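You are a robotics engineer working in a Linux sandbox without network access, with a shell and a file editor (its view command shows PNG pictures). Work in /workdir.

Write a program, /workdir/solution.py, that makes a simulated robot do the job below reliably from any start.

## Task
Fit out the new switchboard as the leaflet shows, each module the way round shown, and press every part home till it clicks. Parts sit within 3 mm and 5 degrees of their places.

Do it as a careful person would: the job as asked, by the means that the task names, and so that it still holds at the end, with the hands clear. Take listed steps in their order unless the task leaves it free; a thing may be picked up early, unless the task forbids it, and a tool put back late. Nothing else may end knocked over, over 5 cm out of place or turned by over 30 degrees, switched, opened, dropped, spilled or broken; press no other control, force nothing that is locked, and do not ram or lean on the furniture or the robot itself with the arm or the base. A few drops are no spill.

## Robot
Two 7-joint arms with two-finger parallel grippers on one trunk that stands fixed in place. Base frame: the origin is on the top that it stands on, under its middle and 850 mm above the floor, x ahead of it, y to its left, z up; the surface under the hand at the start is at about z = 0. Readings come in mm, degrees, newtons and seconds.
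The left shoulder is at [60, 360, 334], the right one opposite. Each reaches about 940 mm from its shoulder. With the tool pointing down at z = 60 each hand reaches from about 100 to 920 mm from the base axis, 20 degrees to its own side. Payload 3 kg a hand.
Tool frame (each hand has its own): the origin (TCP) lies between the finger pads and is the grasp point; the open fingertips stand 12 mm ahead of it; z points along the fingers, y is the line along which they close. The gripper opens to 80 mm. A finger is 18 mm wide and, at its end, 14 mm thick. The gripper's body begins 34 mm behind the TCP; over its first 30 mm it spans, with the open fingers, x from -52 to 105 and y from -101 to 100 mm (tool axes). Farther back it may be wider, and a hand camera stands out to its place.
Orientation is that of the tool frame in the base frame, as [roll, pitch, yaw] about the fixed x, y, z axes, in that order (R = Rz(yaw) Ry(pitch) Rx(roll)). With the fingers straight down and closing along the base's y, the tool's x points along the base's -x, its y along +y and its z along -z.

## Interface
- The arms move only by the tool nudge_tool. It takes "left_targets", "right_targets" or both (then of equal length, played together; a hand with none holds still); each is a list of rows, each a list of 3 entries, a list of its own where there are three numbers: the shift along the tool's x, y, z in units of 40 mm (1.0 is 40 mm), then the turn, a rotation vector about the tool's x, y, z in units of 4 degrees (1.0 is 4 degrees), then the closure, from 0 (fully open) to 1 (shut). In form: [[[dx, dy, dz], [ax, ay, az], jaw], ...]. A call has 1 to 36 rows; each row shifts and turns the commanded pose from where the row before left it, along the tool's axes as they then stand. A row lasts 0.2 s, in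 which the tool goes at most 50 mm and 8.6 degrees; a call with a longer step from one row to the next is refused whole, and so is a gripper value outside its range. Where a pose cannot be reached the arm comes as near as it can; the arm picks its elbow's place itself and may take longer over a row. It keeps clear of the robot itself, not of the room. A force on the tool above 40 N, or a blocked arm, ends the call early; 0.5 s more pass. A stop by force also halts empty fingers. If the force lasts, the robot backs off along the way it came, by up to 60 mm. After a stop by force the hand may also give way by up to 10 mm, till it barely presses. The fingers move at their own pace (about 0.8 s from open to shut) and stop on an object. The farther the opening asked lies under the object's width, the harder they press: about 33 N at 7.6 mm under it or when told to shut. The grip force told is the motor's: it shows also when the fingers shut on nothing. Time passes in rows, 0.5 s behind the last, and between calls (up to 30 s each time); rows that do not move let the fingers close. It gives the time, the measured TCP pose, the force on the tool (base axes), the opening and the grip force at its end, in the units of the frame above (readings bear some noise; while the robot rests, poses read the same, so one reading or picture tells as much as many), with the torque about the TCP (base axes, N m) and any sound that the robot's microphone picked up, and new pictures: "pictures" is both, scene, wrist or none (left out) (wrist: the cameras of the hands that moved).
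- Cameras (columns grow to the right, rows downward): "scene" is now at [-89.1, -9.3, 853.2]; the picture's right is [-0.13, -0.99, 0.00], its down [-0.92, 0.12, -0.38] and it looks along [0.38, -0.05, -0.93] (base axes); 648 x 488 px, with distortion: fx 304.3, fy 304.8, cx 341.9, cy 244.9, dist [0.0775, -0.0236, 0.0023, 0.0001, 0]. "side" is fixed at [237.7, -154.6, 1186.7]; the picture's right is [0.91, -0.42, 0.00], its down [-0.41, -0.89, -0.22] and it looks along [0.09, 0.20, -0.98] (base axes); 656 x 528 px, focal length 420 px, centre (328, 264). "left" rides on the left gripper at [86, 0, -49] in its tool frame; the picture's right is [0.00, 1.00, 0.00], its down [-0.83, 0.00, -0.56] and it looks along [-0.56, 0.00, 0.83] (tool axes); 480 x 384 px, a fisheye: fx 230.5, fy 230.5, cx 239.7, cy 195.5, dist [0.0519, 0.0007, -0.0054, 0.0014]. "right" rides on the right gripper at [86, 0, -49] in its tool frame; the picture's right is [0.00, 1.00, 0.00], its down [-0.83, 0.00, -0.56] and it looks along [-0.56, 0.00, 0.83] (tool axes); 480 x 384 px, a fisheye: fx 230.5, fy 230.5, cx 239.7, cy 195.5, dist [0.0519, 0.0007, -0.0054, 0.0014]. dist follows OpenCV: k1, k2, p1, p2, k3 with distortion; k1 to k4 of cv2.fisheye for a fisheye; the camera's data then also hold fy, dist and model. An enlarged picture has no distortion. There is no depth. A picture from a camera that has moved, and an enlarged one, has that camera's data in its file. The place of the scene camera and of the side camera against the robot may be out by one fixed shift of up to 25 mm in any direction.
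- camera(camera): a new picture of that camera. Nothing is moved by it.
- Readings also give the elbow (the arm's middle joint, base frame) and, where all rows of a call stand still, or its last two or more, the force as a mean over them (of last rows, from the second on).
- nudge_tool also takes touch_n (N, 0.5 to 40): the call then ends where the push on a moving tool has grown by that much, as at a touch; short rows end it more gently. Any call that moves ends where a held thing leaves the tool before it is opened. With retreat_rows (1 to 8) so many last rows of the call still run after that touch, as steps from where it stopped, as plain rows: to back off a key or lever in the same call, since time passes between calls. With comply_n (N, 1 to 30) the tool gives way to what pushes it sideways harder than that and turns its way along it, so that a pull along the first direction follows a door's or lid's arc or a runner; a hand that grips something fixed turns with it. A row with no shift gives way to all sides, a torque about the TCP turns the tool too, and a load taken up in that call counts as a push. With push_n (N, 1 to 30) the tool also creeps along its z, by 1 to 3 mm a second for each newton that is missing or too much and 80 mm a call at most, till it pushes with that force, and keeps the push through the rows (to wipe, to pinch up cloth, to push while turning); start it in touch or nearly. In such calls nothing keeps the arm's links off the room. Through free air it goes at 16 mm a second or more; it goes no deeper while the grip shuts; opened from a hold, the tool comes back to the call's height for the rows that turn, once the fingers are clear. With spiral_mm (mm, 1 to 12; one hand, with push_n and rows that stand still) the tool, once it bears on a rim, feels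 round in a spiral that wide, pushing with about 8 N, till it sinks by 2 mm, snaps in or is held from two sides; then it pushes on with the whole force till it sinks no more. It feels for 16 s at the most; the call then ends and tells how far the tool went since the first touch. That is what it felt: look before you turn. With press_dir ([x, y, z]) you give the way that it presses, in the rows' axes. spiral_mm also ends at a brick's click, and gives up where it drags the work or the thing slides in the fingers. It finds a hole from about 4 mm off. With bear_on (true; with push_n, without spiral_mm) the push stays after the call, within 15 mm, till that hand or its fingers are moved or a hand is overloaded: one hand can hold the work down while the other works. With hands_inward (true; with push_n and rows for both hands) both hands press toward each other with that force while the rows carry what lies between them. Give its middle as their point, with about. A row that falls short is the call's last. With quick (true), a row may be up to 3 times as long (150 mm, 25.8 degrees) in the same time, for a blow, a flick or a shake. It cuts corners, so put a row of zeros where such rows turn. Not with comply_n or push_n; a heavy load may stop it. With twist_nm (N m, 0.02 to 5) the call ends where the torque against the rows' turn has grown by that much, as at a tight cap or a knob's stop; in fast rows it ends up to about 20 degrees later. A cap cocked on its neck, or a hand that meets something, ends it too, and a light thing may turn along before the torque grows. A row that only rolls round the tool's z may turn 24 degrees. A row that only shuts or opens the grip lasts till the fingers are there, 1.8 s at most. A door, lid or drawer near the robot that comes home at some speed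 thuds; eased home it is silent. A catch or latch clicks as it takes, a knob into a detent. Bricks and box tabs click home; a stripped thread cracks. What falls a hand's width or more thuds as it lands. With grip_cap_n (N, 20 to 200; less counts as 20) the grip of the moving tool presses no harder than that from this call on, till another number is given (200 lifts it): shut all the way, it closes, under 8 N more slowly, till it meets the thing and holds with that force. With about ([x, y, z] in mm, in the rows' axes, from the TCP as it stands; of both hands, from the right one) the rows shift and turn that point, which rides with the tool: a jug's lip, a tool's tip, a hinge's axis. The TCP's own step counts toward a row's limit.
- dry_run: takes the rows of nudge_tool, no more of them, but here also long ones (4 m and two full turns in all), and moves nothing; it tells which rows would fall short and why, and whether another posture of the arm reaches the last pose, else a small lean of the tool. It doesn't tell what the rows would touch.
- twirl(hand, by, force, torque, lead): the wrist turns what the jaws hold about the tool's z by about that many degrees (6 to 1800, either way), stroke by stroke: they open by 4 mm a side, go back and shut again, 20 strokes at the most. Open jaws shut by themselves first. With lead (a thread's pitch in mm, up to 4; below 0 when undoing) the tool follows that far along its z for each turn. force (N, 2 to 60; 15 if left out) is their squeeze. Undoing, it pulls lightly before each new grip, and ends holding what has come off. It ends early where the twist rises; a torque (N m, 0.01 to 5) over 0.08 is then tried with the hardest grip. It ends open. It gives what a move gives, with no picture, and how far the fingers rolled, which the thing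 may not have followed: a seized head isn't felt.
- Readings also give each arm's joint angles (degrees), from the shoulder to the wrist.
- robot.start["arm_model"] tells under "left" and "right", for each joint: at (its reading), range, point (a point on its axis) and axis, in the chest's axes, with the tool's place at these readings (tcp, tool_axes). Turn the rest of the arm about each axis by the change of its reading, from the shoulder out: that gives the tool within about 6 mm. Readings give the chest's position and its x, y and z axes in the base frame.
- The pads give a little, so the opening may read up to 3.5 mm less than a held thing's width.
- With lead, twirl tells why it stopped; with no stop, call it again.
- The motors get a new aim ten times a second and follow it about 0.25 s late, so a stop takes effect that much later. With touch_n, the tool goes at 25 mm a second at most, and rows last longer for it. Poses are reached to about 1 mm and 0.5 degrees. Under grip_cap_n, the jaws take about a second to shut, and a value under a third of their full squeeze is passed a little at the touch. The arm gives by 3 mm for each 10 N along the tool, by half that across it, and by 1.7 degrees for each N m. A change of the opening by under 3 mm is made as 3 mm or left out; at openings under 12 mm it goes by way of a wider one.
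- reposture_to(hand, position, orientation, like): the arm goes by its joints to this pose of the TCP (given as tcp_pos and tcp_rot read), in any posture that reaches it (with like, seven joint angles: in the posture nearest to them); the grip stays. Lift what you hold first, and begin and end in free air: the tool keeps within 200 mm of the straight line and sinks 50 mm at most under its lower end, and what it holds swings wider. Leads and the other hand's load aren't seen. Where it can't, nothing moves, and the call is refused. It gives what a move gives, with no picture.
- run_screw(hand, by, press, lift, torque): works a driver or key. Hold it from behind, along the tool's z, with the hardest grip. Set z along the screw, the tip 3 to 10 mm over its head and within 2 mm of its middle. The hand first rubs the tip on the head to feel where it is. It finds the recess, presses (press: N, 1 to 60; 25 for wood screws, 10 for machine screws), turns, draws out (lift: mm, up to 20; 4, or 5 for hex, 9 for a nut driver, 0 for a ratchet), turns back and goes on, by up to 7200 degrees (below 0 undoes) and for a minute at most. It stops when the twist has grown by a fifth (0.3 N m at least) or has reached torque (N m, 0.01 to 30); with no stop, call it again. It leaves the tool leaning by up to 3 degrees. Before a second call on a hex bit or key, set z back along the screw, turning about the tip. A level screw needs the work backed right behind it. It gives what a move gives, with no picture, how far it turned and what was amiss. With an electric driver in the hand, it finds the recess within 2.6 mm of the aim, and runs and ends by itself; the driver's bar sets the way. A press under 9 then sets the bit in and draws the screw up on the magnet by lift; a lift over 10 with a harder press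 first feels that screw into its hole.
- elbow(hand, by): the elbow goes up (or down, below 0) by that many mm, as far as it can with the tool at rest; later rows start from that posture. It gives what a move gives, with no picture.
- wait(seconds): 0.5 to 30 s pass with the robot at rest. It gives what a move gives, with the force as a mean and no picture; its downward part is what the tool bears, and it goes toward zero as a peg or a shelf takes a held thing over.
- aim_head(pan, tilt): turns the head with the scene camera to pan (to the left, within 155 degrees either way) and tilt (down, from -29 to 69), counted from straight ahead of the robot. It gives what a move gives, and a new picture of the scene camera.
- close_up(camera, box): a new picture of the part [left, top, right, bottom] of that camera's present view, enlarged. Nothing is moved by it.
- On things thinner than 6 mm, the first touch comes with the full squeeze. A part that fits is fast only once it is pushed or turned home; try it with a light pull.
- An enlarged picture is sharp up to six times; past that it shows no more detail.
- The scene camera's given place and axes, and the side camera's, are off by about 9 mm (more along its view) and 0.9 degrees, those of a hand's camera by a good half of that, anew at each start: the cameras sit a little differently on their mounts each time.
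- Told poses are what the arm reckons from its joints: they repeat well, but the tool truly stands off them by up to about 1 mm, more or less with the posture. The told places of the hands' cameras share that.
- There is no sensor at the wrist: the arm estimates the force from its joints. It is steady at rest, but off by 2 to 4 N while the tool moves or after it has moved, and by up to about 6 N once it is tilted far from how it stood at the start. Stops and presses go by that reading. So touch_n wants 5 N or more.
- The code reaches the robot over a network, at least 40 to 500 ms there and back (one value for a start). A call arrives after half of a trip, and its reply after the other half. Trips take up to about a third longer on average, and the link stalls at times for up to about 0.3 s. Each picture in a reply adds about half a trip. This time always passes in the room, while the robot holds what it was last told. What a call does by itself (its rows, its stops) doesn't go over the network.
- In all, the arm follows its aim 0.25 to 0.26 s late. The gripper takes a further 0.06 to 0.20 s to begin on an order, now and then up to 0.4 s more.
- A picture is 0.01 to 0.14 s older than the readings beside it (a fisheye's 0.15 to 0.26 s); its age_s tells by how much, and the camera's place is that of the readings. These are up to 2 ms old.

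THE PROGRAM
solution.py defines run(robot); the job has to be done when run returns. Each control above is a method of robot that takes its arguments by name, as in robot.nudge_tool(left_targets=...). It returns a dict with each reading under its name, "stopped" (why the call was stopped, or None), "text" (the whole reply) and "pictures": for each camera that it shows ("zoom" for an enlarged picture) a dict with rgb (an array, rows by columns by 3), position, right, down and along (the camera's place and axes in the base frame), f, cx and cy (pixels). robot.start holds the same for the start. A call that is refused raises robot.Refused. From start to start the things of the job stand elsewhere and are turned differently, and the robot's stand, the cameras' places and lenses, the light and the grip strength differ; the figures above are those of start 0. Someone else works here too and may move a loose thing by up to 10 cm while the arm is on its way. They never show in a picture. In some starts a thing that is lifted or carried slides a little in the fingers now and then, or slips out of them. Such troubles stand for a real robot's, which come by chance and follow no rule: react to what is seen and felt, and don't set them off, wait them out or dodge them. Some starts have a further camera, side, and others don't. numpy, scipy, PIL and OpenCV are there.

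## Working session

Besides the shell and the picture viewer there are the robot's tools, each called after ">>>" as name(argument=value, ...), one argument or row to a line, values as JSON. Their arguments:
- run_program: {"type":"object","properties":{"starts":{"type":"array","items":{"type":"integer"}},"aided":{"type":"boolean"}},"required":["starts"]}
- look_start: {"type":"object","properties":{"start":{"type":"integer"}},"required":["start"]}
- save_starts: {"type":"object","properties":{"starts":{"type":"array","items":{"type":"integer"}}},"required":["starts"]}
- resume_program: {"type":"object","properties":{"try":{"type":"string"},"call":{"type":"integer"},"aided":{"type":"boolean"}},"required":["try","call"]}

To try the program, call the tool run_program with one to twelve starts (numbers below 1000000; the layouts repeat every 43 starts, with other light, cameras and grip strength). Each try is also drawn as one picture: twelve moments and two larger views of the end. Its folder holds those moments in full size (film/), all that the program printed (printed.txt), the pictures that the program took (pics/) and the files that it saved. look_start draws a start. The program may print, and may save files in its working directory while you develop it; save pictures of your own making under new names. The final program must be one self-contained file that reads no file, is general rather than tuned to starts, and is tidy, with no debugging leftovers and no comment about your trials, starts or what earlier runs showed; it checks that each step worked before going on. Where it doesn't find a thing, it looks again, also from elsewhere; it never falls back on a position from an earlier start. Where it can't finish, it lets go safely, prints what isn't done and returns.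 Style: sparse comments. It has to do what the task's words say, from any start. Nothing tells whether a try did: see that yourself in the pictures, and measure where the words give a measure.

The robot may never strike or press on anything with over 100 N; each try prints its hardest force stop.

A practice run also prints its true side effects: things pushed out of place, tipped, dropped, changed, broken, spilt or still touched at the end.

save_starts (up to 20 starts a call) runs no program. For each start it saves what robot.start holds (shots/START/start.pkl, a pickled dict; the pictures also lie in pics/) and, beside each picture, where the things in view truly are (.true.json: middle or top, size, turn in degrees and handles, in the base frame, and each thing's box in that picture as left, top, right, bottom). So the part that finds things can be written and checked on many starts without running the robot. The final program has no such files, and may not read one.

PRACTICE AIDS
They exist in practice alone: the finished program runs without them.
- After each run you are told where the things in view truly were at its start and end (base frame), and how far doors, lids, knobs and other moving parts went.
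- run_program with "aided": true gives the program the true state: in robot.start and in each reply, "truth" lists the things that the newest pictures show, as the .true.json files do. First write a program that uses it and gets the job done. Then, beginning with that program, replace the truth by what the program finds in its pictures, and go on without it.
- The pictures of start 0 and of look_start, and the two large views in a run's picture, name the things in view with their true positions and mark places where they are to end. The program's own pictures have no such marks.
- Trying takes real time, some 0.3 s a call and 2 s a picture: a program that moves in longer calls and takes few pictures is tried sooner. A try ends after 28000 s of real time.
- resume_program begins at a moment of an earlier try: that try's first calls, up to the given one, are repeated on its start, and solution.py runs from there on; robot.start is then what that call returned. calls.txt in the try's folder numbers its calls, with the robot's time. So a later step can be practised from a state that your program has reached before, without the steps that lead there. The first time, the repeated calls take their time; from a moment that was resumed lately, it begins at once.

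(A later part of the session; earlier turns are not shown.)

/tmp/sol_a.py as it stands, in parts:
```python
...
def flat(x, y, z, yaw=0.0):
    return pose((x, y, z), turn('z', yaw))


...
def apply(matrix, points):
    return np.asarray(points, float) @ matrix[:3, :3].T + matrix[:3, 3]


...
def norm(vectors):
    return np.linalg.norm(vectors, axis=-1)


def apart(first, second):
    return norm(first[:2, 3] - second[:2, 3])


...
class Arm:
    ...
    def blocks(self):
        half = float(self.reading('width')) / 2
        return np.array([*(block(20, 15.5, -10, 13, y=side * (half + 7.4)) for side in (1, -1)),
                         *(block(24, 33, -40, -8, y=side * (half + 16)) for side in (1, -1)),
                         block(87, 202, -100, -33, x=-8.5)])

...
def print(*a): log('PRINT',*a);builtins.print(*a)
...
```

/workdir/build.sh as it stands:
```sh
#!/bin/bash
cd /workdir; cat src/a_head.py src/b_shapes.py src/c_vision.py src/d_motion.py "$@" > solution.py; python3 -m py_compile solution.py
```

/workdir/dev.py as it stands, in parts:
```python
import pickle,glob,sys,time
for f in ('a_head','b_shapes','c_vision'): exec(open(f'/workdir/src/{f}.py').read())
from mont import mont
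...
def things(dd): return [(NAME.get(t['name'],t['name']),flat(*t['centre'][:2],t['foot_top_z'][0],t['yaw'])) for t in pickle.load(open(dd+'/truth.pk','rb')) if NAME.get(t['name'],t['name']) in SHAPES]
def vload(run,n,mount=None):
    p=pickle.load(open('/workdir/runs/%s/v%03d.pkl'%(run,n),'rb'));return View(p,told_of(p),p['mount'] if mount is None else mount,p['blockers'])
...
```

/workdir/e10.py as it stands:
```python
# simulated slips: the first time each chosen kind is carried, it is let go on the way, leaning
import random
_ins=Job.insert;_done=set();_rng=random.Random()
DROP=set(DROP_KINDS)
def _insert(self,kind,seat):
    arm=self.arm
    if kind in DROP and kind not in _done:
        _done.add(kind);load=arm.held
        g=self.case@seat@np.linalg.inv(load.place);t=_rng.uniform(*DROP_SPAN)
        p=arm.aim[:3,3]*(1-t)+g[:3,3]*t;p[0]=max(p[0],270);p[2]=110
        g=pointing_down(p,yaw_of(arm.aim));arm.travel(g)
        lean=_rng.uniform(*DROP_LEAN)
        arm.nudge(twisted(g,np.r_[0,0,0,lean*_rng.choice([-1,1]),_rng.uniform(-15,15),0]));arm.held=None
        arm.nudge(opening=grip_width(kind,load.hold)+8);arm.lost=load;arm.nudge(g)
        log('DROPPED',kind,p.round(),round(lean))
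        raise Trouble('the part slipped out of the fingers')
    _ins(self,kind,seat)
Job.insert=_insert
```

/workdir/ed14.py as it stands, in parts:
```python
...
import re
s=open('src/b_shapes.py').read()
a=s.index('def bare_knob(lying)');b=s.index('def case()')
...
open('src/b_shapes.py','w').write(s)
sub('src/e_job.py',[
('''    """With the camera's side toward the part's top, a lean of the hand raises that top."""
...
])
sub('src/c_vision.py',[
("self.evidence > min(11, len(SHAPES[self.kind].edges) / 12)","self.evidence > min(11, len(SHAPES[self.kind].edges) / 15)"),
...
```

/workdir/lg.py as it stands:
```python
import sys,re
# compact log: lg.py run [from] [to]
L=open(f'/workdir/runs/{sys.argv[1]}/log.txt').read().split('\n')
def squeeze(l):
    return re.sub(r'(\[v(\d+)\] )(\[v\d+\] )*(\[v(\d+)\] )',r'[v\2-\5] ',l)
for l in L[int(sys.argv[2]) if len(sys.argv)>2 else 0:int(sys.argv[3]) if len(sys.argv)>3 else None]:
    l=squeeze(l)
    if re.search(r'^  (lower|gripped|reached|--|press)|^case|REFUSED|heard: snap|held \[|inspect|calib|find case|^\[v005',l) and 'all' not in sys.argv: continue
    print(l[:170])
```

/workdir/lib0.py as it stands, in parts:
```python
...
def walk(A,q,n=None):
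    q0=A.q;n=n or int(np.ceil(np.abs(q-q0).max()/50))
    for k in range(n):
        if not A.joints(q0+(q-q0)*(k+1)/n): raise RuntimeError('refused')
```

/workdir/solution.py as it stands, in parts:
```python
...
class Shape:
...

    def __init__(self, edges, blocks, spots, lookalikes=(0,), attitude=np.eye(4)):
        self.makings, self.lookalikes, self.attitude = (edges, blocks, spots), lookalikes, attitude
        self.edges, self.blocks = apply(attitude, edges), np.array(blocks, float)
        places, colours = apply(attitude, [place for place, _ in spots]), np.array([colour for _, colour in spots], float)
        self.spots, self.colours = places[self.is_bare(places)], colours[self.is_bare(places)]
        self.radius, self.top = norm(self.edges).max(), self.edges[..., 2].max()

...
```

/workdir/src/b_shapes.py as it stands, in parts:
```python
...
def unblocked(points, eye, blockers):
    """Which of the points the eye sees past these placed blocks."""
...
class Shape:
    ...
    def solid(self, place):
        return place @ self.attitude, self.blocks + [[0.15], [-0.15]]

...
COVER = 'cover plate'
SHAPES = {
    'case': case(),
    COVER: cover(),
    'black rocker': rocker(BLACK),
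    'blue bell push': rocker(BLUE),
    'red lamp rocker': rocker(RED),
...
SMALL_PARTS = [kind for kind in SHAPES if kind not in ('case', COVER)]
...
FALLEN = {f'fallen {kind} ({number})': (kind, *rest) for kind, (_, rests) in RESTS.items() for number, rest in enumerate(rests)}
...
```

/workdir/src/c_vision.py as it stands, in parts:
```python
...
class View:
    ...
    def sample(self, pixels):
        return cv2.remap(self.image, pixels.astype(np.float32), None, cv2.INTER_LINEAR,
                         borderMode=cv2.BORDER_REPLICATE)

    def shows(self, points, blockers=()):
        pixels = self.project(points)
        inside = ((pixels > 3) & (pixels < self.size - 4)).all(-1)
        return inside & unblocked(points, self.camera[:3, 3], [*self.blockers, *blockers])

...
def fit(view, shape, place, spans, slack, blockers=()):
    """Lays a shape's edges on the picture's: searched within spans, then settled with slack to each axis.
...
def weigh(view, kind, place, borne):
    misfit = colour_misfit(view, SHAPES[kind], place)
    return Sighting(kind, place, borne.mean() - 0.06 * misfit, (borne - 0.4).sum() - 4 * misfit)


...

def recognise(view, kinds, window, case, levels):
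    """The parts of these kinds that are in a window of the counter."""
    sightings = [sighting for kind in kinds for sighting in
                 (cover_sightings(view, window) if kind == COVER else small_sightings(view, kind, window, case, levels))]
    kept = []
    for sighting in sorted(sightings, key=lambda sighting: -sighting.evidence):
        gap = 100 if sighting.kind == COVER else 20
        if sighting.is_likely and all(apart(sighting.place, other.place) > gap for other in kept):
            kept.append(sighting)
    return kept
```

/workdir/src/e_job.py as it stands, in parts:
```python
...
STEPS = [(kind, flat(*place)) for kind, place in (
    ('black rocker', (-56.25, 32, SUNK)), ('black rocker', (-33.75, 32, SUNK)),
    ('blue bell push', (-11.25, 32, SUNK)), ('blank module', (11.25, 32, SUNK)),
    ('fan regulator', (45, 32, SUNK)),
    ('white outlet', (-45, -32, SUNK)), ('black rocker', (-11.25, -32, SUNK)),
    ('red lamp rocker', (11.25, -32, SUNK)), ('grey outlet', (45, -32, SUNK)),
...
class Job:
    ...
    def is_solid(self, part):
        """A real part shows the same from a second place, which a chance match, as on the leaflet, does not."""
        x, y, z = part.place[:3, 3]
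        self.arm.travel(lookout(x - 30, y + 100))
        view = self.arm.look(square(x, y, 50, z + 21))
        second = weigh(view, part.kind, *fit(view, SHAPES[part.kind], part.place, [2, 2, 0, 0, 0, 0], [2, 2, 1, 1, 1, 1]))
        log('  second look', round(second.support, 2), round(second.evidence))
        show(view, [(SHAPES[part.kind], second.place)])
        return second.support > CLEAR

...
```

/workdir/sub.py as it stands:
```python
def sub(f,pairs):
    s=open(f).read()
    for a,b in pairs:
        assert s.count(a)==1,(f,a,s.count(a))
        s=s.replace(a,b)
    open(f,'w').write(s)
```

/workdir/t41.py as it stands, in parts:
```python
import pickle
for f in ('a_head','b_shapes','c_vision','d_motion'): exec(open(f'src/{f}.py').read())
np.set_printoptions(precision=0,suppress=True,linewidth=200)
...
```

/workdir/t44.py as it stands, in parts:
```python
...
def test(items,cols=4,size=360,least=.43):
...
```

```bash
cd /workdir && cat > ed15.py <<'EOF'
from sub import sub
sub('src/c_vision.py',[
('''def recognise(view, kinds, window, case, levels):
''','''def is_same(view, part, likelier):
    """Whether two sightings stand too close, or in the same line of sight, to be two things."""
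    eye, top = view.camera[:3, 3], apply(part.place, (0, 0, 0.7 * SHAPES[part.kind].top))
    ground = eye + (top - eye) * eye[2] / (eye[2] - top[2])
    in_line = not unblocked([ground], eye, [SHAPES[likelier.kind].solid(likelier.place)])[0]
    return apart(part.place, likelier.place) < (100 if part.kind == COVER else 20) or in_line and likelier.kind in FALLEN


def recognise(view, kinds, window, case, levels):
'''),
('''        gap = 100 if sighting.kind == COVER else 20
        if sighting.is_likely and all(apart(sighting.place, other.place) > gap for other in kept):
''','''        if sighting.is_likely and not any(is_same(view, sighting, other) for other in kept):
'''),
])
EOF
python3 ed15.py; cat > t51.py <<'EOF'
from t44 import *
far=flat(-500,0,0);K='red lamp rocker'
test([('041_start50',n,(*xy,42),K,far,0) for n,xy in [(63,(380,288)),(69,(378,562)),(74,(374,641)),(84,(344,561)),(97,(365,565)),(134,(375,640)),(135,(375,643)),(13,(380,289))]],least=.33)
def second(run,a,b,xy,kind):
    v=vload(run,a);r=[s for s in recognise(v,[f for f in FALLEN if FALLEN[f][0]==kind],(*xy,30),far,[4,0])]
    if not r: return print(run,a,'none')
    s=r[0];out=[]
    for n in b:
        u=vload(run,n);sh=SHAPES[s.kind]
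        if not u.shows(apply(s.place,sh.edges.mean(1))).mean()>.9: continue
        o=[weigh(u,s.kind,*fit(u,sh,s.place,sp,sl)).support for sp,sl in [([2,2,0,0,0,0],[2,2,1,1,1,1]),([3,3,0,0,0,0],[3,3,2,3,3,2]),([3,3,0,4,4,0],[3,3,2,3,3,2])]]
        out.append((n,round(norm(u.camera[:3,3]-v.camera[:3,3])),np.round(o,2).tolist()))
    print(run,a,s.kind[-12:],'%.2f %.0f'%(s.support,s.evidence),out)
for a,xy in [(10,(381,289)),(13,(380,289)),(63,(380,288)),(69,(378,562)),(135,(375,643))]: second('041_start50',a,[a+1],xy,K)
B='blue bell push'
second('040_start45',37,range(16,36),(471,117),B);second('040_start45',36,range(16,36),(445,141),B)
second('040_start59',39,range(16,38),(462,91),B);second('040_start59',128,range(118,127),(464,201),B)
second('040_start54',83,range(74,83),(439,75),'knob');second('040_start54',104,range(84,104),(305,453),'knob')
EOF
python3 t51.py | cut -c1-260
```

```text
041_start50 63 [380 288  42] 9.1s
    fallen red lamp rocker (2) [381.73 289.44   4.77] 121 tilt 82 0.81 42 
041_start50 69 [378 562  42] 10.5s
    fallen red lamp rocker (2) [378.57 562.12   3.63] -87 tilt 87 0.70 29 
    fallen red lamp rocker (2) [379.43 537.39   0.77] 93 tilt 91 0.52 12 
041_start50 74 [374 641  42] 9.9s
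    fallen red lamp rocker (2) [374.8  641.55   3.61] -89 tilt 87 0.74 32 
    fallen red lamp rocker (2) [375.05 616.19   5.29] 90 tilt 94 0.63 26 
041_start50 84 [344 561  42] 10.4s
    fallen red lamp rocker (2) [344.22 561.87   0.04] -89 tilt 87 0.73 31 
    fallen red lamp rocker (2) [345.91 536.71   5.19] 91 tilt 93 0.62 25 
041_start50 97 [365 565  42] 10.4s
    fallen red lamp rocker (2) [365.22 565.57   0.32] -101 tilt 89 0.63 22 
041_start50 134 [375 640  42] 9.7s
    fallen red lamp rocker (7) [374.26 644.99  -0.19] -85 tilt 84 0.54 17 
041_start50 135 [375 643  42] 8.0s
    fallen red lamp rocker (7) [375.13 643.46   3.76] -90 tilt 84 0.57 15 
041_start50 13 [380 289  42] 9.2s
    fallen red lamp rocker (2) [381.65 289.8    4.79] 121 tilt 82 0.80 43 
041_start50 10 p rocker (2) 0.82 43 [(11, 101, [0.52, 0.66, 0.66])]
041_start50 13 p rocker (2) 0.80 43 [(14, 100, [0.51, 0.64, 0.64])]
041_start50 63 p rocker (2) 0.81 42 [(64, 100, [0.49, 0.63, 0.64])]
041_start50 69 p rocker (2) 0.70 29 [(70, 100, [0.6, 0.62, 0.62])]
041_start50 135 p rocker (7) 0.57 15 [(136, 100, [0.51, 0.53, 0.53])]
040_start45 37 ell push (0) 0.74 13 [(22, 109, [0.12, 0.13, 0.13]), (25, 37, [0.36, 0.1, 0.6]), (34, 135, [0.14, 0.14, 0.15])]
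040_start45 36 ell push (0) 0.67 15 [(22, 111, [-0.31, -0.23, -0.22]), (25, 41, [0.51, 0.53, 0.52]), (34, 104, [-0.37, 0.21, 0.13])]
040_start59 39 ell push (7) 0.60 17 [(22, 136, [-0.11, -0.08, -0.03]), (25, 44, [0.23, 0.23, 0.16]), (26, 21, [0.52, 0.52, 0.56]), (35, 95, [0.06, 0.08, 0.11]), (37, 25, [0.19, 0.23, 0.3])]
040_start59 128 ell push (2) 0.58 19 [(118, 81, [0.07, -0.0, 0.15]), (125, 81, [0.06, 0.06, 0.13]), (126, 81, [0.07, 0.05, 0.16])]
040_start54 83 none
040_start54 104 none
```

```bash
cd /workdir && cat > ed16.py <<'EOF'
from sub import sub
sub('src/c_vision.py',[
('''    eye, top = view.camera[:3, 3], apply(part.place, (0, 0, 0.7 * SHAPES[part.kind].top))
    ground = eye + (top - eye) * eye[2] / (eye[2] - top[2])
    in_line = not unblocked([ground], eye, [SHAPES[likelier.kind].solid(likelier.place)])[0]
''','''    eye, (place, blocks) = view.camera[:3, 3], SHAPES[part.kind].solid(part.place)
    rays = apply(place, blocks.mean(1)) - eye
    in_line = not unblocked(eye - rays * eye[2] / rays[:, 2:], eye, [SHAPES[likelier.kind].solid(likelier.place)]).all()
'''),
])
sub('src/e_job.py',[("part.place, [2, 2, 0, 0, 0, 0], [2, 2, 1, 1, 1, 1]))","part.place, [3, 3, 0, 0, 0, 0], [3, 3, 2, 3, 3, 2]))")])
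EOF
python3 ed16.py; python3 t51.py | cut -c1-160 | head -17; cat > p10.py <<'EOF'
import random
DROP_KINDS=random.sample([k for k in SMALL_PARTS[:7]],3);DROP_SPAN=(0.0,0.7);DROP_LEAN=(0,12)
del STEPS[9:]
EOF
sed -i 's/p\[0\]=max(p\[0\],270)/p[0]=max(p[0],285)/' e10.py; ./build.sh src/e_job.py dbg.py p10.py e10.py
```

```text
041_start50 63 [380 288  42] 8.8s
    fallen red lamp rocker (2) [381.73 289.44   4.77] 121 tilt 82 0.81 42 
041_start50 69 [378 562  42] 10.2s
    fallen red lamp rocker (2) [378.57 562.12   3.63] -87 tilt 87 0.70 29 
041_start50 74 [374 641  42] 9.6s
    fallen red lamp rocker (2) [374.8  641.55   3.61] -89 tilt 87 0.74 32 
041_start50 84 [344 561  42] 9.9s
    fallen red lamp rocker (2) [344.22 561.87   0.04] -89 tilt 87 0.73 31 
041_start50 97 [365 565  42] 10.1s
    fallen red lamp rocker (2) [365.22 565.57   0.32] -101 tilt 89 0.63 22 
041_start50 134 [375 640  42] 10.1s
    fallen red lamp rocker (7) [374.26 644.99  -0.19] -85 tilt 84 0.54 17 
041_start50 135 [375 643  42] 8.3s
    fallen red lamp rocker (7) [375.13 643.46   3.76] -90 tilt 84 0.57 15 
041_start50 13 [380 289  42] 9.1s
    fallen red lamp rocker (2) [381.65 289.8    4.79] 121 tilt 82 0.80 43 
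041_start50 10 p rocker (2) 0.82 43 [(11, 101, [0.52, 0.66, 0.66])]
```

>>> run_program(
  starts=[46,51,55,60,63],
)

```text
start 46: the program ran to its end; ended at 1263 s after 636 calls; force stops 0; side effects: none; picture: runs/042_start46/film.png
truly, at the start (base frame, mm): switchboard case middle [260.0, 10.0, 18.0], turned 20.0 degrees; black rocker middle [239.0, 335.0, 23.0], turned -90.0 degrees; black rocker middle [239.0, 415.0, 23.0], turned -90.0 degrees; blue bell push middle [239.0, 215.0, 23.0], turned -90.0 degrees; blank module middle [239.0, 295.0, 21.0], turned -90.0 degrees; fan regulator middle [313.0, 315.0, 25.0], turned -90.0 degrees; white outlet module middle [313.0, 235.0, 21.0], turned -90.0 degrees; black rocker middle [239.0, 255.0, 23.0], turned -90.0 degrees; red lamp rocker middle [239.0, 375.0, 23.0], turned -90.0 degrees; grey outlet module middle [313.0, 395.0, 21.0], turned -90.0 degrees; black fan knob middle [379.0, 315.0, 12.0], turned -90.0 degrees; green safety cap middle [379.0, 395.0, 17.0], turned -90.0 degrees; cover plate middle [289.0, -334.0, 20.0], turned -80.0 degrees; orange safety cap middle [379.0, 235.0, 17.0], turned -90.0 degrees; sink light switch middle [638.0, 350.0, 268.0], turned to -7.0 degrees (shut -7.0, open 7.0); ceiling light switch middle [638.0, 374.0, 265.0], turned to 7.0 degrees (shut -7.0, open 7.0)
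truly, at the end (base frame, mm): switchboard case middle [260.0, 11.0, 18.0], turned 20.0 degrees; black rocker middle [261.0, -23.0, 31.0], turned 20.0 degrees; black rocker middle [217.0, 30.0, 31.0], turned 21.0 degrees; blue bell push middle [238.0, 37.0, 31.0], turned 21.0 degrees; blank module middle [259.0, 45.0, 29.0], turned 20.0 degrees; fan regulator middle [291.0, 57.0, 33.0], turned 21.0 degrees; white outlet module middle [229.0, -35.0, 29.0], turned 21.0 degrees; black rocker middle [196.0, 21.0, 31.0], turned 20.0 degrees; red lamp rocker middle [282.0, -15.0, 31.0], turned 21.0 degrees; grey outlet module middle [313.0, -3.0, 29.0], turned 20.0 degrees; black fan knob middle [379.0, 315.0, 12.0], turned -90.0 degrees; green safety cap middle [379.0, 395.0, 17.0], turned -90.0 degrees; cover plate middle [289.0, -334.0, 20.0], turned -80.0 degrees; orange safety cap middle [379.0, 235.0, 17.0], turned -90.0 degrees; kettle lid middle [465.0, -732.0, 185.0], turned to -0.0 degrees (shut 0.0, open 80.0); ceiling light switch middle [638.0, 374.0, 265.0], turned to 7.0 degrees (shut -7.0, open 7.0)
truly, parts that move: sink light switch turns from -7 (shut) to 7 (open) degrees: -7 at the start, -7 to -7 on the way, -7 at the end; ceiling light switch turns from -7 (shut) to 7 (open) degrees: 7 at the start, 7 to 7 on the way, 7 at the end; right socket switch turns from -7 (shut) to 7 (open) degrees: -7 at the start, -7 to -7 on the way, -7 at the end; left socket switch turns from -7 (shut) to 7 (open) degrees: -7 at the start, -7 to -7 on the way, -7 at the end; kettle lid turns from 0 (shut) to 80 (open) degrees: -0 at the start, -0 to -0 on the way, -0 at the end
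install: the part slipped out of the fingers
install: the part slipped out of the fingers
install: the part slipped out of the fingers
Every part has clicked home.

start 51: the program ran to its end; ended at 1345 s after 700 calls; force stops 0; side effects: none; picture: runs/042_start51/film.png
truly, at the start (base frame, mm): switchboard case middle [221.0, -140.0, 18.0], turned 10.0 degrees; black rocker middle [239.0, 335.0, 23.0], turned -90.0 degrees; black rocker middle [239.0, 415.0, 23.0], turned -90.0 degrees; blue bell push middle [239.0, 215.0, 23.0], turned -90.0 degrees; blank module middle [239.0, 295.0, 21.0], turned -90.0 degrees; fan regulator middle [313.0, 315.0, 25.0], turned -90.0 degrees; white outlet module middle [313.0, 235.0, 21.0], turned -90.0 degrees; black rocker middle [239.0, 255.0, 23.0], turned -90.0 degrees; red lamp rocker middle [239.0, 375.0, 23.0], turned -90.0 degrees; grey outlet module middle [313.0, 395.0, 21.0], turned -90.0 degrees; black fan knob middle [379.0, 315.0, 12.0], turned -90.0 degrees; green safety cap middle [379.0, 395.0, 17.0], turned -90.0 degrees; cover plate middle [314.0, -394.0, 20.0], turned -90.0 degrees; orange safety cap middle [379.0, 235.0, 17.0], turned -90.0 degrees; right socket switch middle [638.0, 294.0, 211.0], turned to -7.0 degrees (shut -7.0, open 7.0); sink light switch middle [638.0, 350.0, 268.0], turned to -7.0 degrees (shut -7.0, open 7.0)
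truly, at the end (base frame, mm): switchboard case middle [221.0, -139.0, 18.0], turned 9.0 degrees; black rocker middle [215.0, -172.0, 31.0], turned 9.0 degrees; black rocker middle [182.0, -113.0, 31.0], turned 9.0 degrees; blue bell push middle [205.0, -109.0, 31.0], turned 9.0 degrees; blank module middle [227.0, -106.0, 29.0], turned 9.0 degrees; fan regulator middle [260.0, -100.0, 33.0], turned 9.0 degrees; white outlet module middle [182.0, -178.0, 29.0], turned 9.0 degrees; black rocker middle [160.0, -116.0, 31.0], turned 9.0 degrees; red lamp rocker middle [237.0, -169.0, 31.0], turned 8.0 degrees; grey outlet module middle [270.0, -163.0, 29.0], turned 9.0 degrees; black fan knob middle [379.0, 315.0, 12.0], turned -90.0 degrees; green safety cap middle [379.0, 395.0, 17.0], turned -90.0 degrees; cover plate middle [314.0, -394.0, 20.0], turned -90.0 degrees; orange safety cap middle [379.0, 235.0, 17.0], turned -90.0 degrees; ceiling light switch middle [638.0, 374.0, 265.0], turned to 7.0 degrees (shut -7.0, open 7.0); kettle lid middle [465.0, -762.0, 185.0], turned to -0.0 degrees (shut 0.0, open 80.0)
truly, parts that move: right socket switch turns from -7 (shut) to 7 (open) degrees: -7 at the start, -7 to -7 on the way, -7 at the end; sink light switch turns from -7 (shut) to 7 (open) degrees: -7 at the start, -7 to -7 on the way, -7 at the end; kettle lid turns from 0 (shut) to 80 (open) degrees: -0 at the start, -0 to -0 on the way, -0 at the end; ceiling light switch turns from -7 (shut) to 7 (open) degrees: 7 at the start, 7 to 7 on the way, 7 at the end
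install: the part slipped out of the fingers
install: the part slipped out of the fingers
install: the part slipped out of the fingers
Every part has clicked home.

start 55: the program ran to its end; ended at 1883 s after 789 calls; force stops 0; side effects: none; picture: runs/042_start55/film.png
truly, at the start (base frame, mm): switchboard case middle [244.0, -89.0, 18.0], turned 69.0 degrees; black rocker middle [237.0, 347.0, 23.0], turned -93.0 degrees; black rocker middle [241.0, 427.0, 23.0], turned -93.0 degrees; blue bell push middle [230.0, 227.0, 23.0], turned -93.0 degrees; blank module middle [234.0, 307.0, 21.0], turned -93.0 degrees; fan regulator middle [309.0, 323.0, 25.0], turned -93.0 degrees; white outlet module middle [305.0, 255.0, 21.0], turned 133.0 degrees; black rocker middle [232.0, 267.0, 23.0], turned -93.0 degrees; red lamp rocker middle [239.0, 387.0, 23.0], turned -93.0 degrees; grey outlet module middle [314.0, 403.0, 21.0], turned -93.0 degrees; black fan knob middle [375.0, 320.0, 12.0], turned -93.0 degrees; green safety cap middle [379.0, 400.0, 17.0], turned -93.0 degrees; cover plate middle [299.0, -396.0, 20.0], turned -88.0 degrees; orange safety cap middle [371.0, 240.0, 17.0], turned -93.0 degrees; sink light switch middle [638.0, 350.0, 268.0], turned to -7.0 degrees (shut -7.0, open 7.0); ceiling light switch middle [638.0, 374.0, 265.0], turned to 7.0 degrees (shut -7.0, open 7.0)
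truly, at the end (base frame, mm): switchboard case middle [244.0, -91.0, 18.0], turned 68.0 degrees; black rocker middle [202.0, -110.0, 31.0], turned 69.0 degrees; black rocker middle [193.0, -131.0, 31.0], turned 68.0 degrees; blue bell push middle [211.0, -89.0, 31.0], turned 68.0 degrees; blank module middle [219.0, -69.0, 29.0], turned 68.0 degrees; fan regulator middle [231.0, -37.0, 33.0], turned 68.0 degrees; white outlet module middle [257.0, -144.0, 29.0], turned 68.0 degrees; black rocker middle [270.0, -113.0, 31.0], turned 68.0 degrees; red lamp rocker middle [278.0, -92.0, 32.0], turned 69.0 degrees; grey outlet module middle [291.0, -60.0, 29.0], turned 68.0 degrees; black fan knob middle [375.0, 320.0, 12.0], turned -93.0 degrees; green safety cap middle [379.0, 400.0, 17.0], turned -93.0 degrees; cover plate middle [299.0, -396.0, 20.0], turned -88.0 degrees; orange safety cap middle [371.0, 240.0, 17.0], turned -93.0 degrees; kettle lid middle [415.0, -723.0, 185.0], turned to -0.0 degrees (shut 0.0, open 80.0); ceiling light switch middle [638.0, 374.0, 265.0], turned to 7.0 degrees (shut -7.0, open 7.0)
truly, parts that move: sink light switch turns from -7 (shut) to 7 (open) degrees: -7 at the start, -7 to -7 on the way, -7 at the end; ceiling light switch turns from -7 (shut) to 7 (open) degrees: 7 at the start, 7 to 7 on the way, 7 at the end; right socket switch turns from -7 (shut) to 7 (open) degrees: -7 at the start, -7 to -7 on the way, -7 at the end; left socket switch turns from -7 (shut) to 7 (open) degrees: -7 at the start, -7 to -7 on the way, -7 at the end; kettle lid turns from 0 (shut) to 80 (open) degrees: -0 at the start, -0 to -0 on the way, -0 at the end
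install: the part slipped out of the fingers
install: the part slipped out of the fingers
install: the left arm finds no way to [232. 267.  73.]
install: the part slipped out of the fingers
Every part has clicked home.

start 60: the program ran to its end; ended at 1437 s after 728 calls; force stops 0; side effects: none; picture: runs/042_start60/film.png
truly, at the start (base frame, mm): switchboard case middle [240.0, -10.0, 18.0], turned 143.0 degrees; black rocker middle [239.0, 335.0, 23.0], turned -90.0 degrees; black rocker middle [239.0, 415.0, 23.0], turned -90.0 degrees; blue bell push middle [239.0, 215.0, 23.0], turned -90.0 degrees; blank module middle [239.0, 295.0, 21.0], turned -90.0 degrees; fan regulator middle [313.0, 315.0, 25.0], turned -90.0 degrees; white outlet module middle [313.0, 235.0, 21.0], turned -90.0 degrees; black rocker middle [239.0, 255.0, 23.0], turned -90.0 degrees; red lamp rocker middle [239.0, 375.0, 23.0], turned -90.0 degrees; grey outlet module middle [313.0, 395.0, 21.0], turned -90.0 degrees; black fan knob middle [379.0, 315.0, 12.0], turned -90.0 degrees; green safety cap middle [379.0, 395.0, 17.0], turned -90.0 degrees; cover plate middle [291.0, -350.0, 20.0], turned -97.0 degrees; orange safety cap middle [379.0, 235.0, 17.0], turned -90.0 degrees; ceiling light switch middle [638.0, 374.0, 265.0], turned to 7.0 degrees (shut -7.0, open 7.0); sink light switch middle [638.0, 350.0, 268.0], turned to -7.0 degrees (shut -7.0, open 7.0)
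truly, at the end (base frame, mm): switchboard case middle [238.0, -12.0, 18.0], turned 143.0 degrees; black rocker middle [266.0, 6.0, 31.0], turned 143.0 degrees; black rocker middle [246.0, -58.0, 31.0], turned 143.0 degrees; blue bell push middle [228.0, -45.0, 31.0], turned 143.0 degrees; blank module middle [210.0, -31.0, 29.0], turned -37.0 degrees; fan regulator middle [183.0, -11.0, 33.0], turned 143.0 degrees; white outlet module middle [293.0, -14.0, 29.0], turned 143.0 degrees; black rocker middle [264.0, -72.0, 31.0], turned 143.0 degrees; red lamp rocker middle [248.0, 20.0, 31.0], turned 143.0 degrees; grey outlet module middle [222.0, 41.0, 29.0], turned 143.0 degrees; black fan knob middle [379.0, 315.0, 12.0], turned -90.0 degrees; green safety cap middle [379.0, 395.0, 17.0], turned -90.0 degrees; cover plate middle [291.0, -350.0, 20.0], turned -97.0 degrees; orange safety cap middle [379.0, 235.0, 17.0], turned -90.0 degrees; kettle lid middle [454.0, -753.0, 185.0], turned to -0.0 degrees (shut 0.0, open 80.0); ceiling light switch middle [638.0, 374.0, 265.0], turned to 7.0 degrees (shut -7.0, open 7.0)
truly, parts that move: ceiling light switch turns from -7 (shut) to 7 (open) degrees: 7 at the start, 7 to 7 on the way, 7 at the end; sink light switch turns from -7 (shut) to 7 (open) degrees: -7 at the start, -7 to -7 on the way, -7 at the end; right socket switch turns from -7 (shut) to 7 (open) degrees: -7 at the start, -7 to -7 on the way, -7 at the end; left socket switch turns from -7 (shut) to 7 (open) degrees: -7 at the start, -7 to -7 on the way, -7 at the end; kettle lid turns from 0 (shut) to 80 (open) degrees: -0 at the start, -0 to -0 on the way, -0 at the end
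install: the part slipped out of the fingers
install: the part slipped out of the fingers
install: the part slipped out of the fingers
Every part has clicked home.

start 63: the program ran to its end; ended at 1655 s after 726 calls; force stops 0; side effects: none; picture: runs/042_start63/film.png
truly, at the start (base frame, mm): switchboard case middle [232.0, -27.0, 18.0], turned 43.0 degrees; black rocker middle [226.0, 327.0, 23.0], turned -88.0 degrees; black rocker middle [223.0, 406.0, 23.0], turned -88.0 degrees; blue bell push middle [231.0, 207.0, 23.0], turned -88.0 degrees; blank module middle [228.0, 287.0, 21.0], turned -88.0 degrees; fan regulator middle [301.0, 309.0, 25.0], turned -88.0 degrees; white outlet module middle [304.0, 229.0, 21.0], turned -88.0 degrees; black rocker middle [229.0, 247.0, 23.0], turned -88.0 degrees; red lamp rocker middle [225.0, 367.0, 23.0], turned -88.0 degrees; grey outlet module middle [298.0, 389.0, 21.0], turned -88.0 degrees; black fan knob middle [367.0, 312.0, 12.0], turned -88.0 degrees; green safety cap middle [364.0, 392.0, 17.0], turned -88.0 degrees; cover plate middle [290.0, -383.0, 20.0], turned -87.0 degrees; orange safety cap middle [370.0, 232.0, 17.0], turned -88.0 degrees; sink light switch middle [638.0, 350.0, 268.0], turned to -7.0 degrees (shut -7.0, open 7.0); ceiling light switch middle [638.0, 374.0, 265.0], turned to 7.0 degrees (shut -7.0, open 7.0)
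truly, at the end (base frame, mm): switchboard case middle [232.0, -27.0, 18.0], turned 43.0 degrees; black rocker middle [246.0, -59.0, 31.0], turned 43.0 degrees; black rocker middle [169.0, -42.0, 32.0], turned 43.0 degrees; blue bell push middle [202.0, -12.0, 31.0], turned 42.0 degrees; blank module middle [219.0, 3.0, 29.0], turned 42.0 degrees; fan regulator middle [243.0, 27.0, 33.0], turned 42.0 degrees; white outlet module middle [221.0, -81.0, 29.0], turned 43.0 degrees; black rocker middle [186.0, -27.0, 31.0], turned 43.0 degrees; red lamp rocker middle [262.0, -44.0, 31.0], turned 42.0 degrees; grey outlet module middle [287.0, -20.0, 29.0], turned 43.0 degrees; black fan knob middle [367.0, 312.0, 12.0], turned -88.0 degrees; green safety cap middle [364.0, 392.0, 17.0], turned -88.0 degrees; cover plate middle [290.0, -383.0, 20.0], turned -87.0 degrees; orange safety cap middle [370.0, 232.0, 17.0], turned -88.0 degrees; ceiling light switch middle [638.0, 374.0, 265.0], turned to 7.0 degrees (shut -7.0, open 7.0); sink light switch middle [638.0, 350.0, 268.0], turned to -7.0 degrees (shut -7.0, open 7.0)
truly, parts that move: sink light switch turns from -7 (shut) to 7 (open) degrees: -7 at the start, -7 to -7 on the way, -7 at the end; ceiling light switch turns from -7 (shut) to 7 (open) degrees: 7 at the start, 7 to 7 on the way, 7 at the end; right socket switch turns from -7 (shut) to 7 (open) degrees: -7 at the start, -7 to -7 on the way, -7 at the end; left socket switch turns from -7 (shut) to 7 (open) degrees: -7 at the start, -7 to -7 on the way, -7 at the end; kettle lid turns from 0 (shut) to 80 (open) degrees: -0 at the start, -0 to -0 on the way, -0 at the end
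install: the part slipped out of the fingers
install: the part slipped out of the fingers
install: the part slipped out of the fingers
Every part has clicked home.
```

```bash
cd /workdir && python3 lg.py 042_start55 0 999 all | cut -c1-170 | grep -B12 -A8 "no way"; cat sm.py; grep -c "stand up" runs/042_*/log.txt; grep -h "second look" runs/042_*/log.txt | awk '{print $4}' | tr '\n' ' '
```

```text
REFUSED [-31.   6.  67. 162. 162. -16. -40.] [232. 267.  92.]
REFUSED [132. -12. -89. 166. 138. -19. -10.] [232. 267.  92.]
REFUSED [129. -20. -83. 170. 121. -24.  10.] [232. 267.  92.]
ESCAPE
REFUSED [-38.   7.  76. 163. 156. -17. -32.] [232. 267.  92.]
REFUSED [-47.  12.  90. 166. 140. -19. -12.] [232. 267.  92.]
REFUSED [-51.  19.  96. 169. 123. -23.   8.] [232. 267.  92.]
ESCAPE
REFUSED [-38.   7.  76. 163. 156. -17. -32.] [232. 267.  92.]
REFUSED [-47.  12.  90. 166. 140. -19. -12.] [232. 267.  92.]
REFUSED [-51.  19.  96. 169. 123. -23.   8.] [232. 267.  92.]
ESCAPE
PRINT install: the left arm finds no way to [232. 267.  73.]
[v059-069] close black rocker [231.98 267.16   4.  ] -92.9 sup 0.89 ev 46 cost 198 hold 90
  lower end [ 0.12 -0.06  0.2 ] [ 0.2 -0.2  1.1]
  gripped 20.8 35.2
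  -- over t 1321.5 call 546
[v070] held [-0.12  0.19  0.25 -0.2   9.05 -0.13] 0.74 0.74
case [0.78 0.98 1.41] 0.78
  lower end [-0.31 -0.3   1.03] [-1.2 -0.1  2.4]
  reached 15.6 of 14.5
import sys,re,glob
# short summary of logs
for d in sys.argv[1:]:
  for f in sorted(glob.glob(f'/workdir/runs/{d}*/log.txt')):
    L=open(f).read().split('\n');print('#####',f.split('/')[-2],L[-2] if len(L)>1 else '')
    kind='';F=[];held=[];case=[];close=[];ins=[];reach=[]
    for l in L:
        m=re.match('===== (.*) t (.*) call (.*)',l)
        if m: kind=m[1];call=m[3]
        m=re.search(r'press (.*) (NO CLICK|CLICK)',l)
        if m:
            F.append(m[1].split()[-1 if m[2]=='CLICK' and 'NO' not in l else -2].split('/')[-1]+('' if 'NO CLICK' not in l else 'X'))
        m=re.search(r'held \[(.*)\] (\S+) (\S+)',l)
        if m:
            t=[float(x) for x in m[1].split()];held.append(float(m[2]))
            if abs(t[4]-9)<2 and kind!='cover plate': t[4]-=9
            if abs(t[4])>2.5 or abs(t[2])>4 or abs(t[0])>3: print('  ',kind,l[:90])
        m=re.search(r'^case \[(.*)\] (\S+)',l)
        if m: case.append(float(m[2]))
        m=re.search(r'close .* sup (\S+)',l)
        if m: close.append(float(m[1]))
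        m=re.search(r'inspect \[(.*)\] (\S+)',l)
        if m: ins.append(float(m[2]))
        m=re.search(r'reached (\S+) of (\S+)',l)
        if m and float(m[1])-float(m[2])>3.5: print('  ',kind,call,l)
        if re.search('PRINT(?! Every)|Traceback|Error|NO CLICK|RUB|spiral',l) or ('!' in l and "['heard: snap'] None" not in l): print('  ',kind,call,re.sub(r'\[v\d+\] ','',l)[:170])
    r=lambda x:'%.2f-%.2f(%d)'%(min(x),max(x),len(x)) if x else '-'
    print('   forces',*F,'| held',r(held),'case',r(case),'close',r(close),'insp',r(ins),'refused',sum('REFUSED' in l for l in L))
runs/042_start46/log.txt:2
runs/042_start51/log.txt:3
runs/042_start55/log.txt:3
runs/042_start60/log.txt:4
runs/042_start63/log.txt:4
0.77 0.77 0.11 0.68 0.62 0.77 0.83 0.77 0.64 0.68 0.64 0.78 0.64 0.67 0.64 0.7 0.72 
```

```bash
cd /workdir && cp -r src src_bak042 && cat > final.py <<'EOF'
import re,ast,sys,subprocess
s=''.join(open(f'/workdir/src/{f}.py').read() for f in ('a_head','b_shapes','c_vision','d_motion','e_job'))
out=[l for l in s.split('\n') if not re.match(r'\s*(log\(|show\(|note_reply\(|checkpoint\(|trace\b)',l)]
s='\n'.join(out)
s=re.sub(r'\n+(# -{20})',r'\n\n\n\1',s).rstrip('\n')+'\n'
s=re.sub(r'\n{4,}','\n\n\n',s)
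open('/workdir/solution.py','w').write(s)
tree=ast.parse(s)
import builtins
names=[n for n in ast.walk(tree) if isinstance(n,ast.Name)]
loads={n.id for n in names if isinstance(n.ctx,ast.Load)};stores={n.id for n in names if isinstance(n.ctx,ast.Store)}
defs={n.name for n in ast.walk(tree) if isinstance(n,(ast.FunctionDef,ast.ClassDef))}
args={a.arg for a in ast.walk(tree) if isinstance(a,ast.arg)}
imports={(a.asname or a.name) for n in ast.walk(tree) if isinstance(n,(ast.Import,ast.ImportFrom)) for a in n.names}
exc={n.name for n in ast.walk(tree) if isinstance(n,ast.ExceptHandler)}
attrs={n.attr for n in ast.walk(tree) if isinstance(n,ast.Attribute) and isinstance(n.ctx,ast.Load)}
print('undefined',loads-stores-defs-args-imports-exc-set(dir(builtins)))
print('unused',(stores|defs|imports)-loads-attrs-{'_','run','__init__'})
print('unused attrs',{n.attr for n in ast.walk(tree) if isinstance(n,ast.Attribute) and isinstance(n.ctx,ast.Store)}-attrs)
for f in ast.walk(tree):
    if isinstance(f,ast.FunctionDef):
        ns=[n for n in ast.walk(f) if isinstance(n,ast.Name)]
        u=({n.id for n in ns if isinstance(n.ctx,ast.Store)}|{a.arg for a in f.args.args})-{n.id for n in ns if isinstance(n.ctx,ast.Load)}-{'_','self'}
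        if u: print('unused in',f.name,u)
print(len(s.split('\n')),'lines; longest',max(map(len,s.split('\n'))),'; over 125:',sum(len(l)>125 for l in s.split('\n')))
EOF
python3 final.py && python3 -c "import solution" && awk 'length>122{print FNR": "length}' solution.py | tr '\n' ' '
```

```text
undefined set()
unused {'score'}
unused attrs set()
unused in likely_places {'score'}
1476 lines; longest 131 ; over 125: 5
182: 123 220: 123 249: 127 279: 128 718: 131 772: 124 849: 124 856: 126 1044: 125 1225: 131 1301: 123 
```

```bash
cd /workdir && ./build.sh src/e_job.py dbg.py && cat > chk.py <<'EOF'
# chk.py RUN: parse nothing but logs
EOF
ls runs/042_start46 | grep -v "^v[0-9]\|^state"
```

```text
adopt.txt
calls.txt
film
film.png
joints.txt
log.txt
pics
printed.txt
solution.py
```

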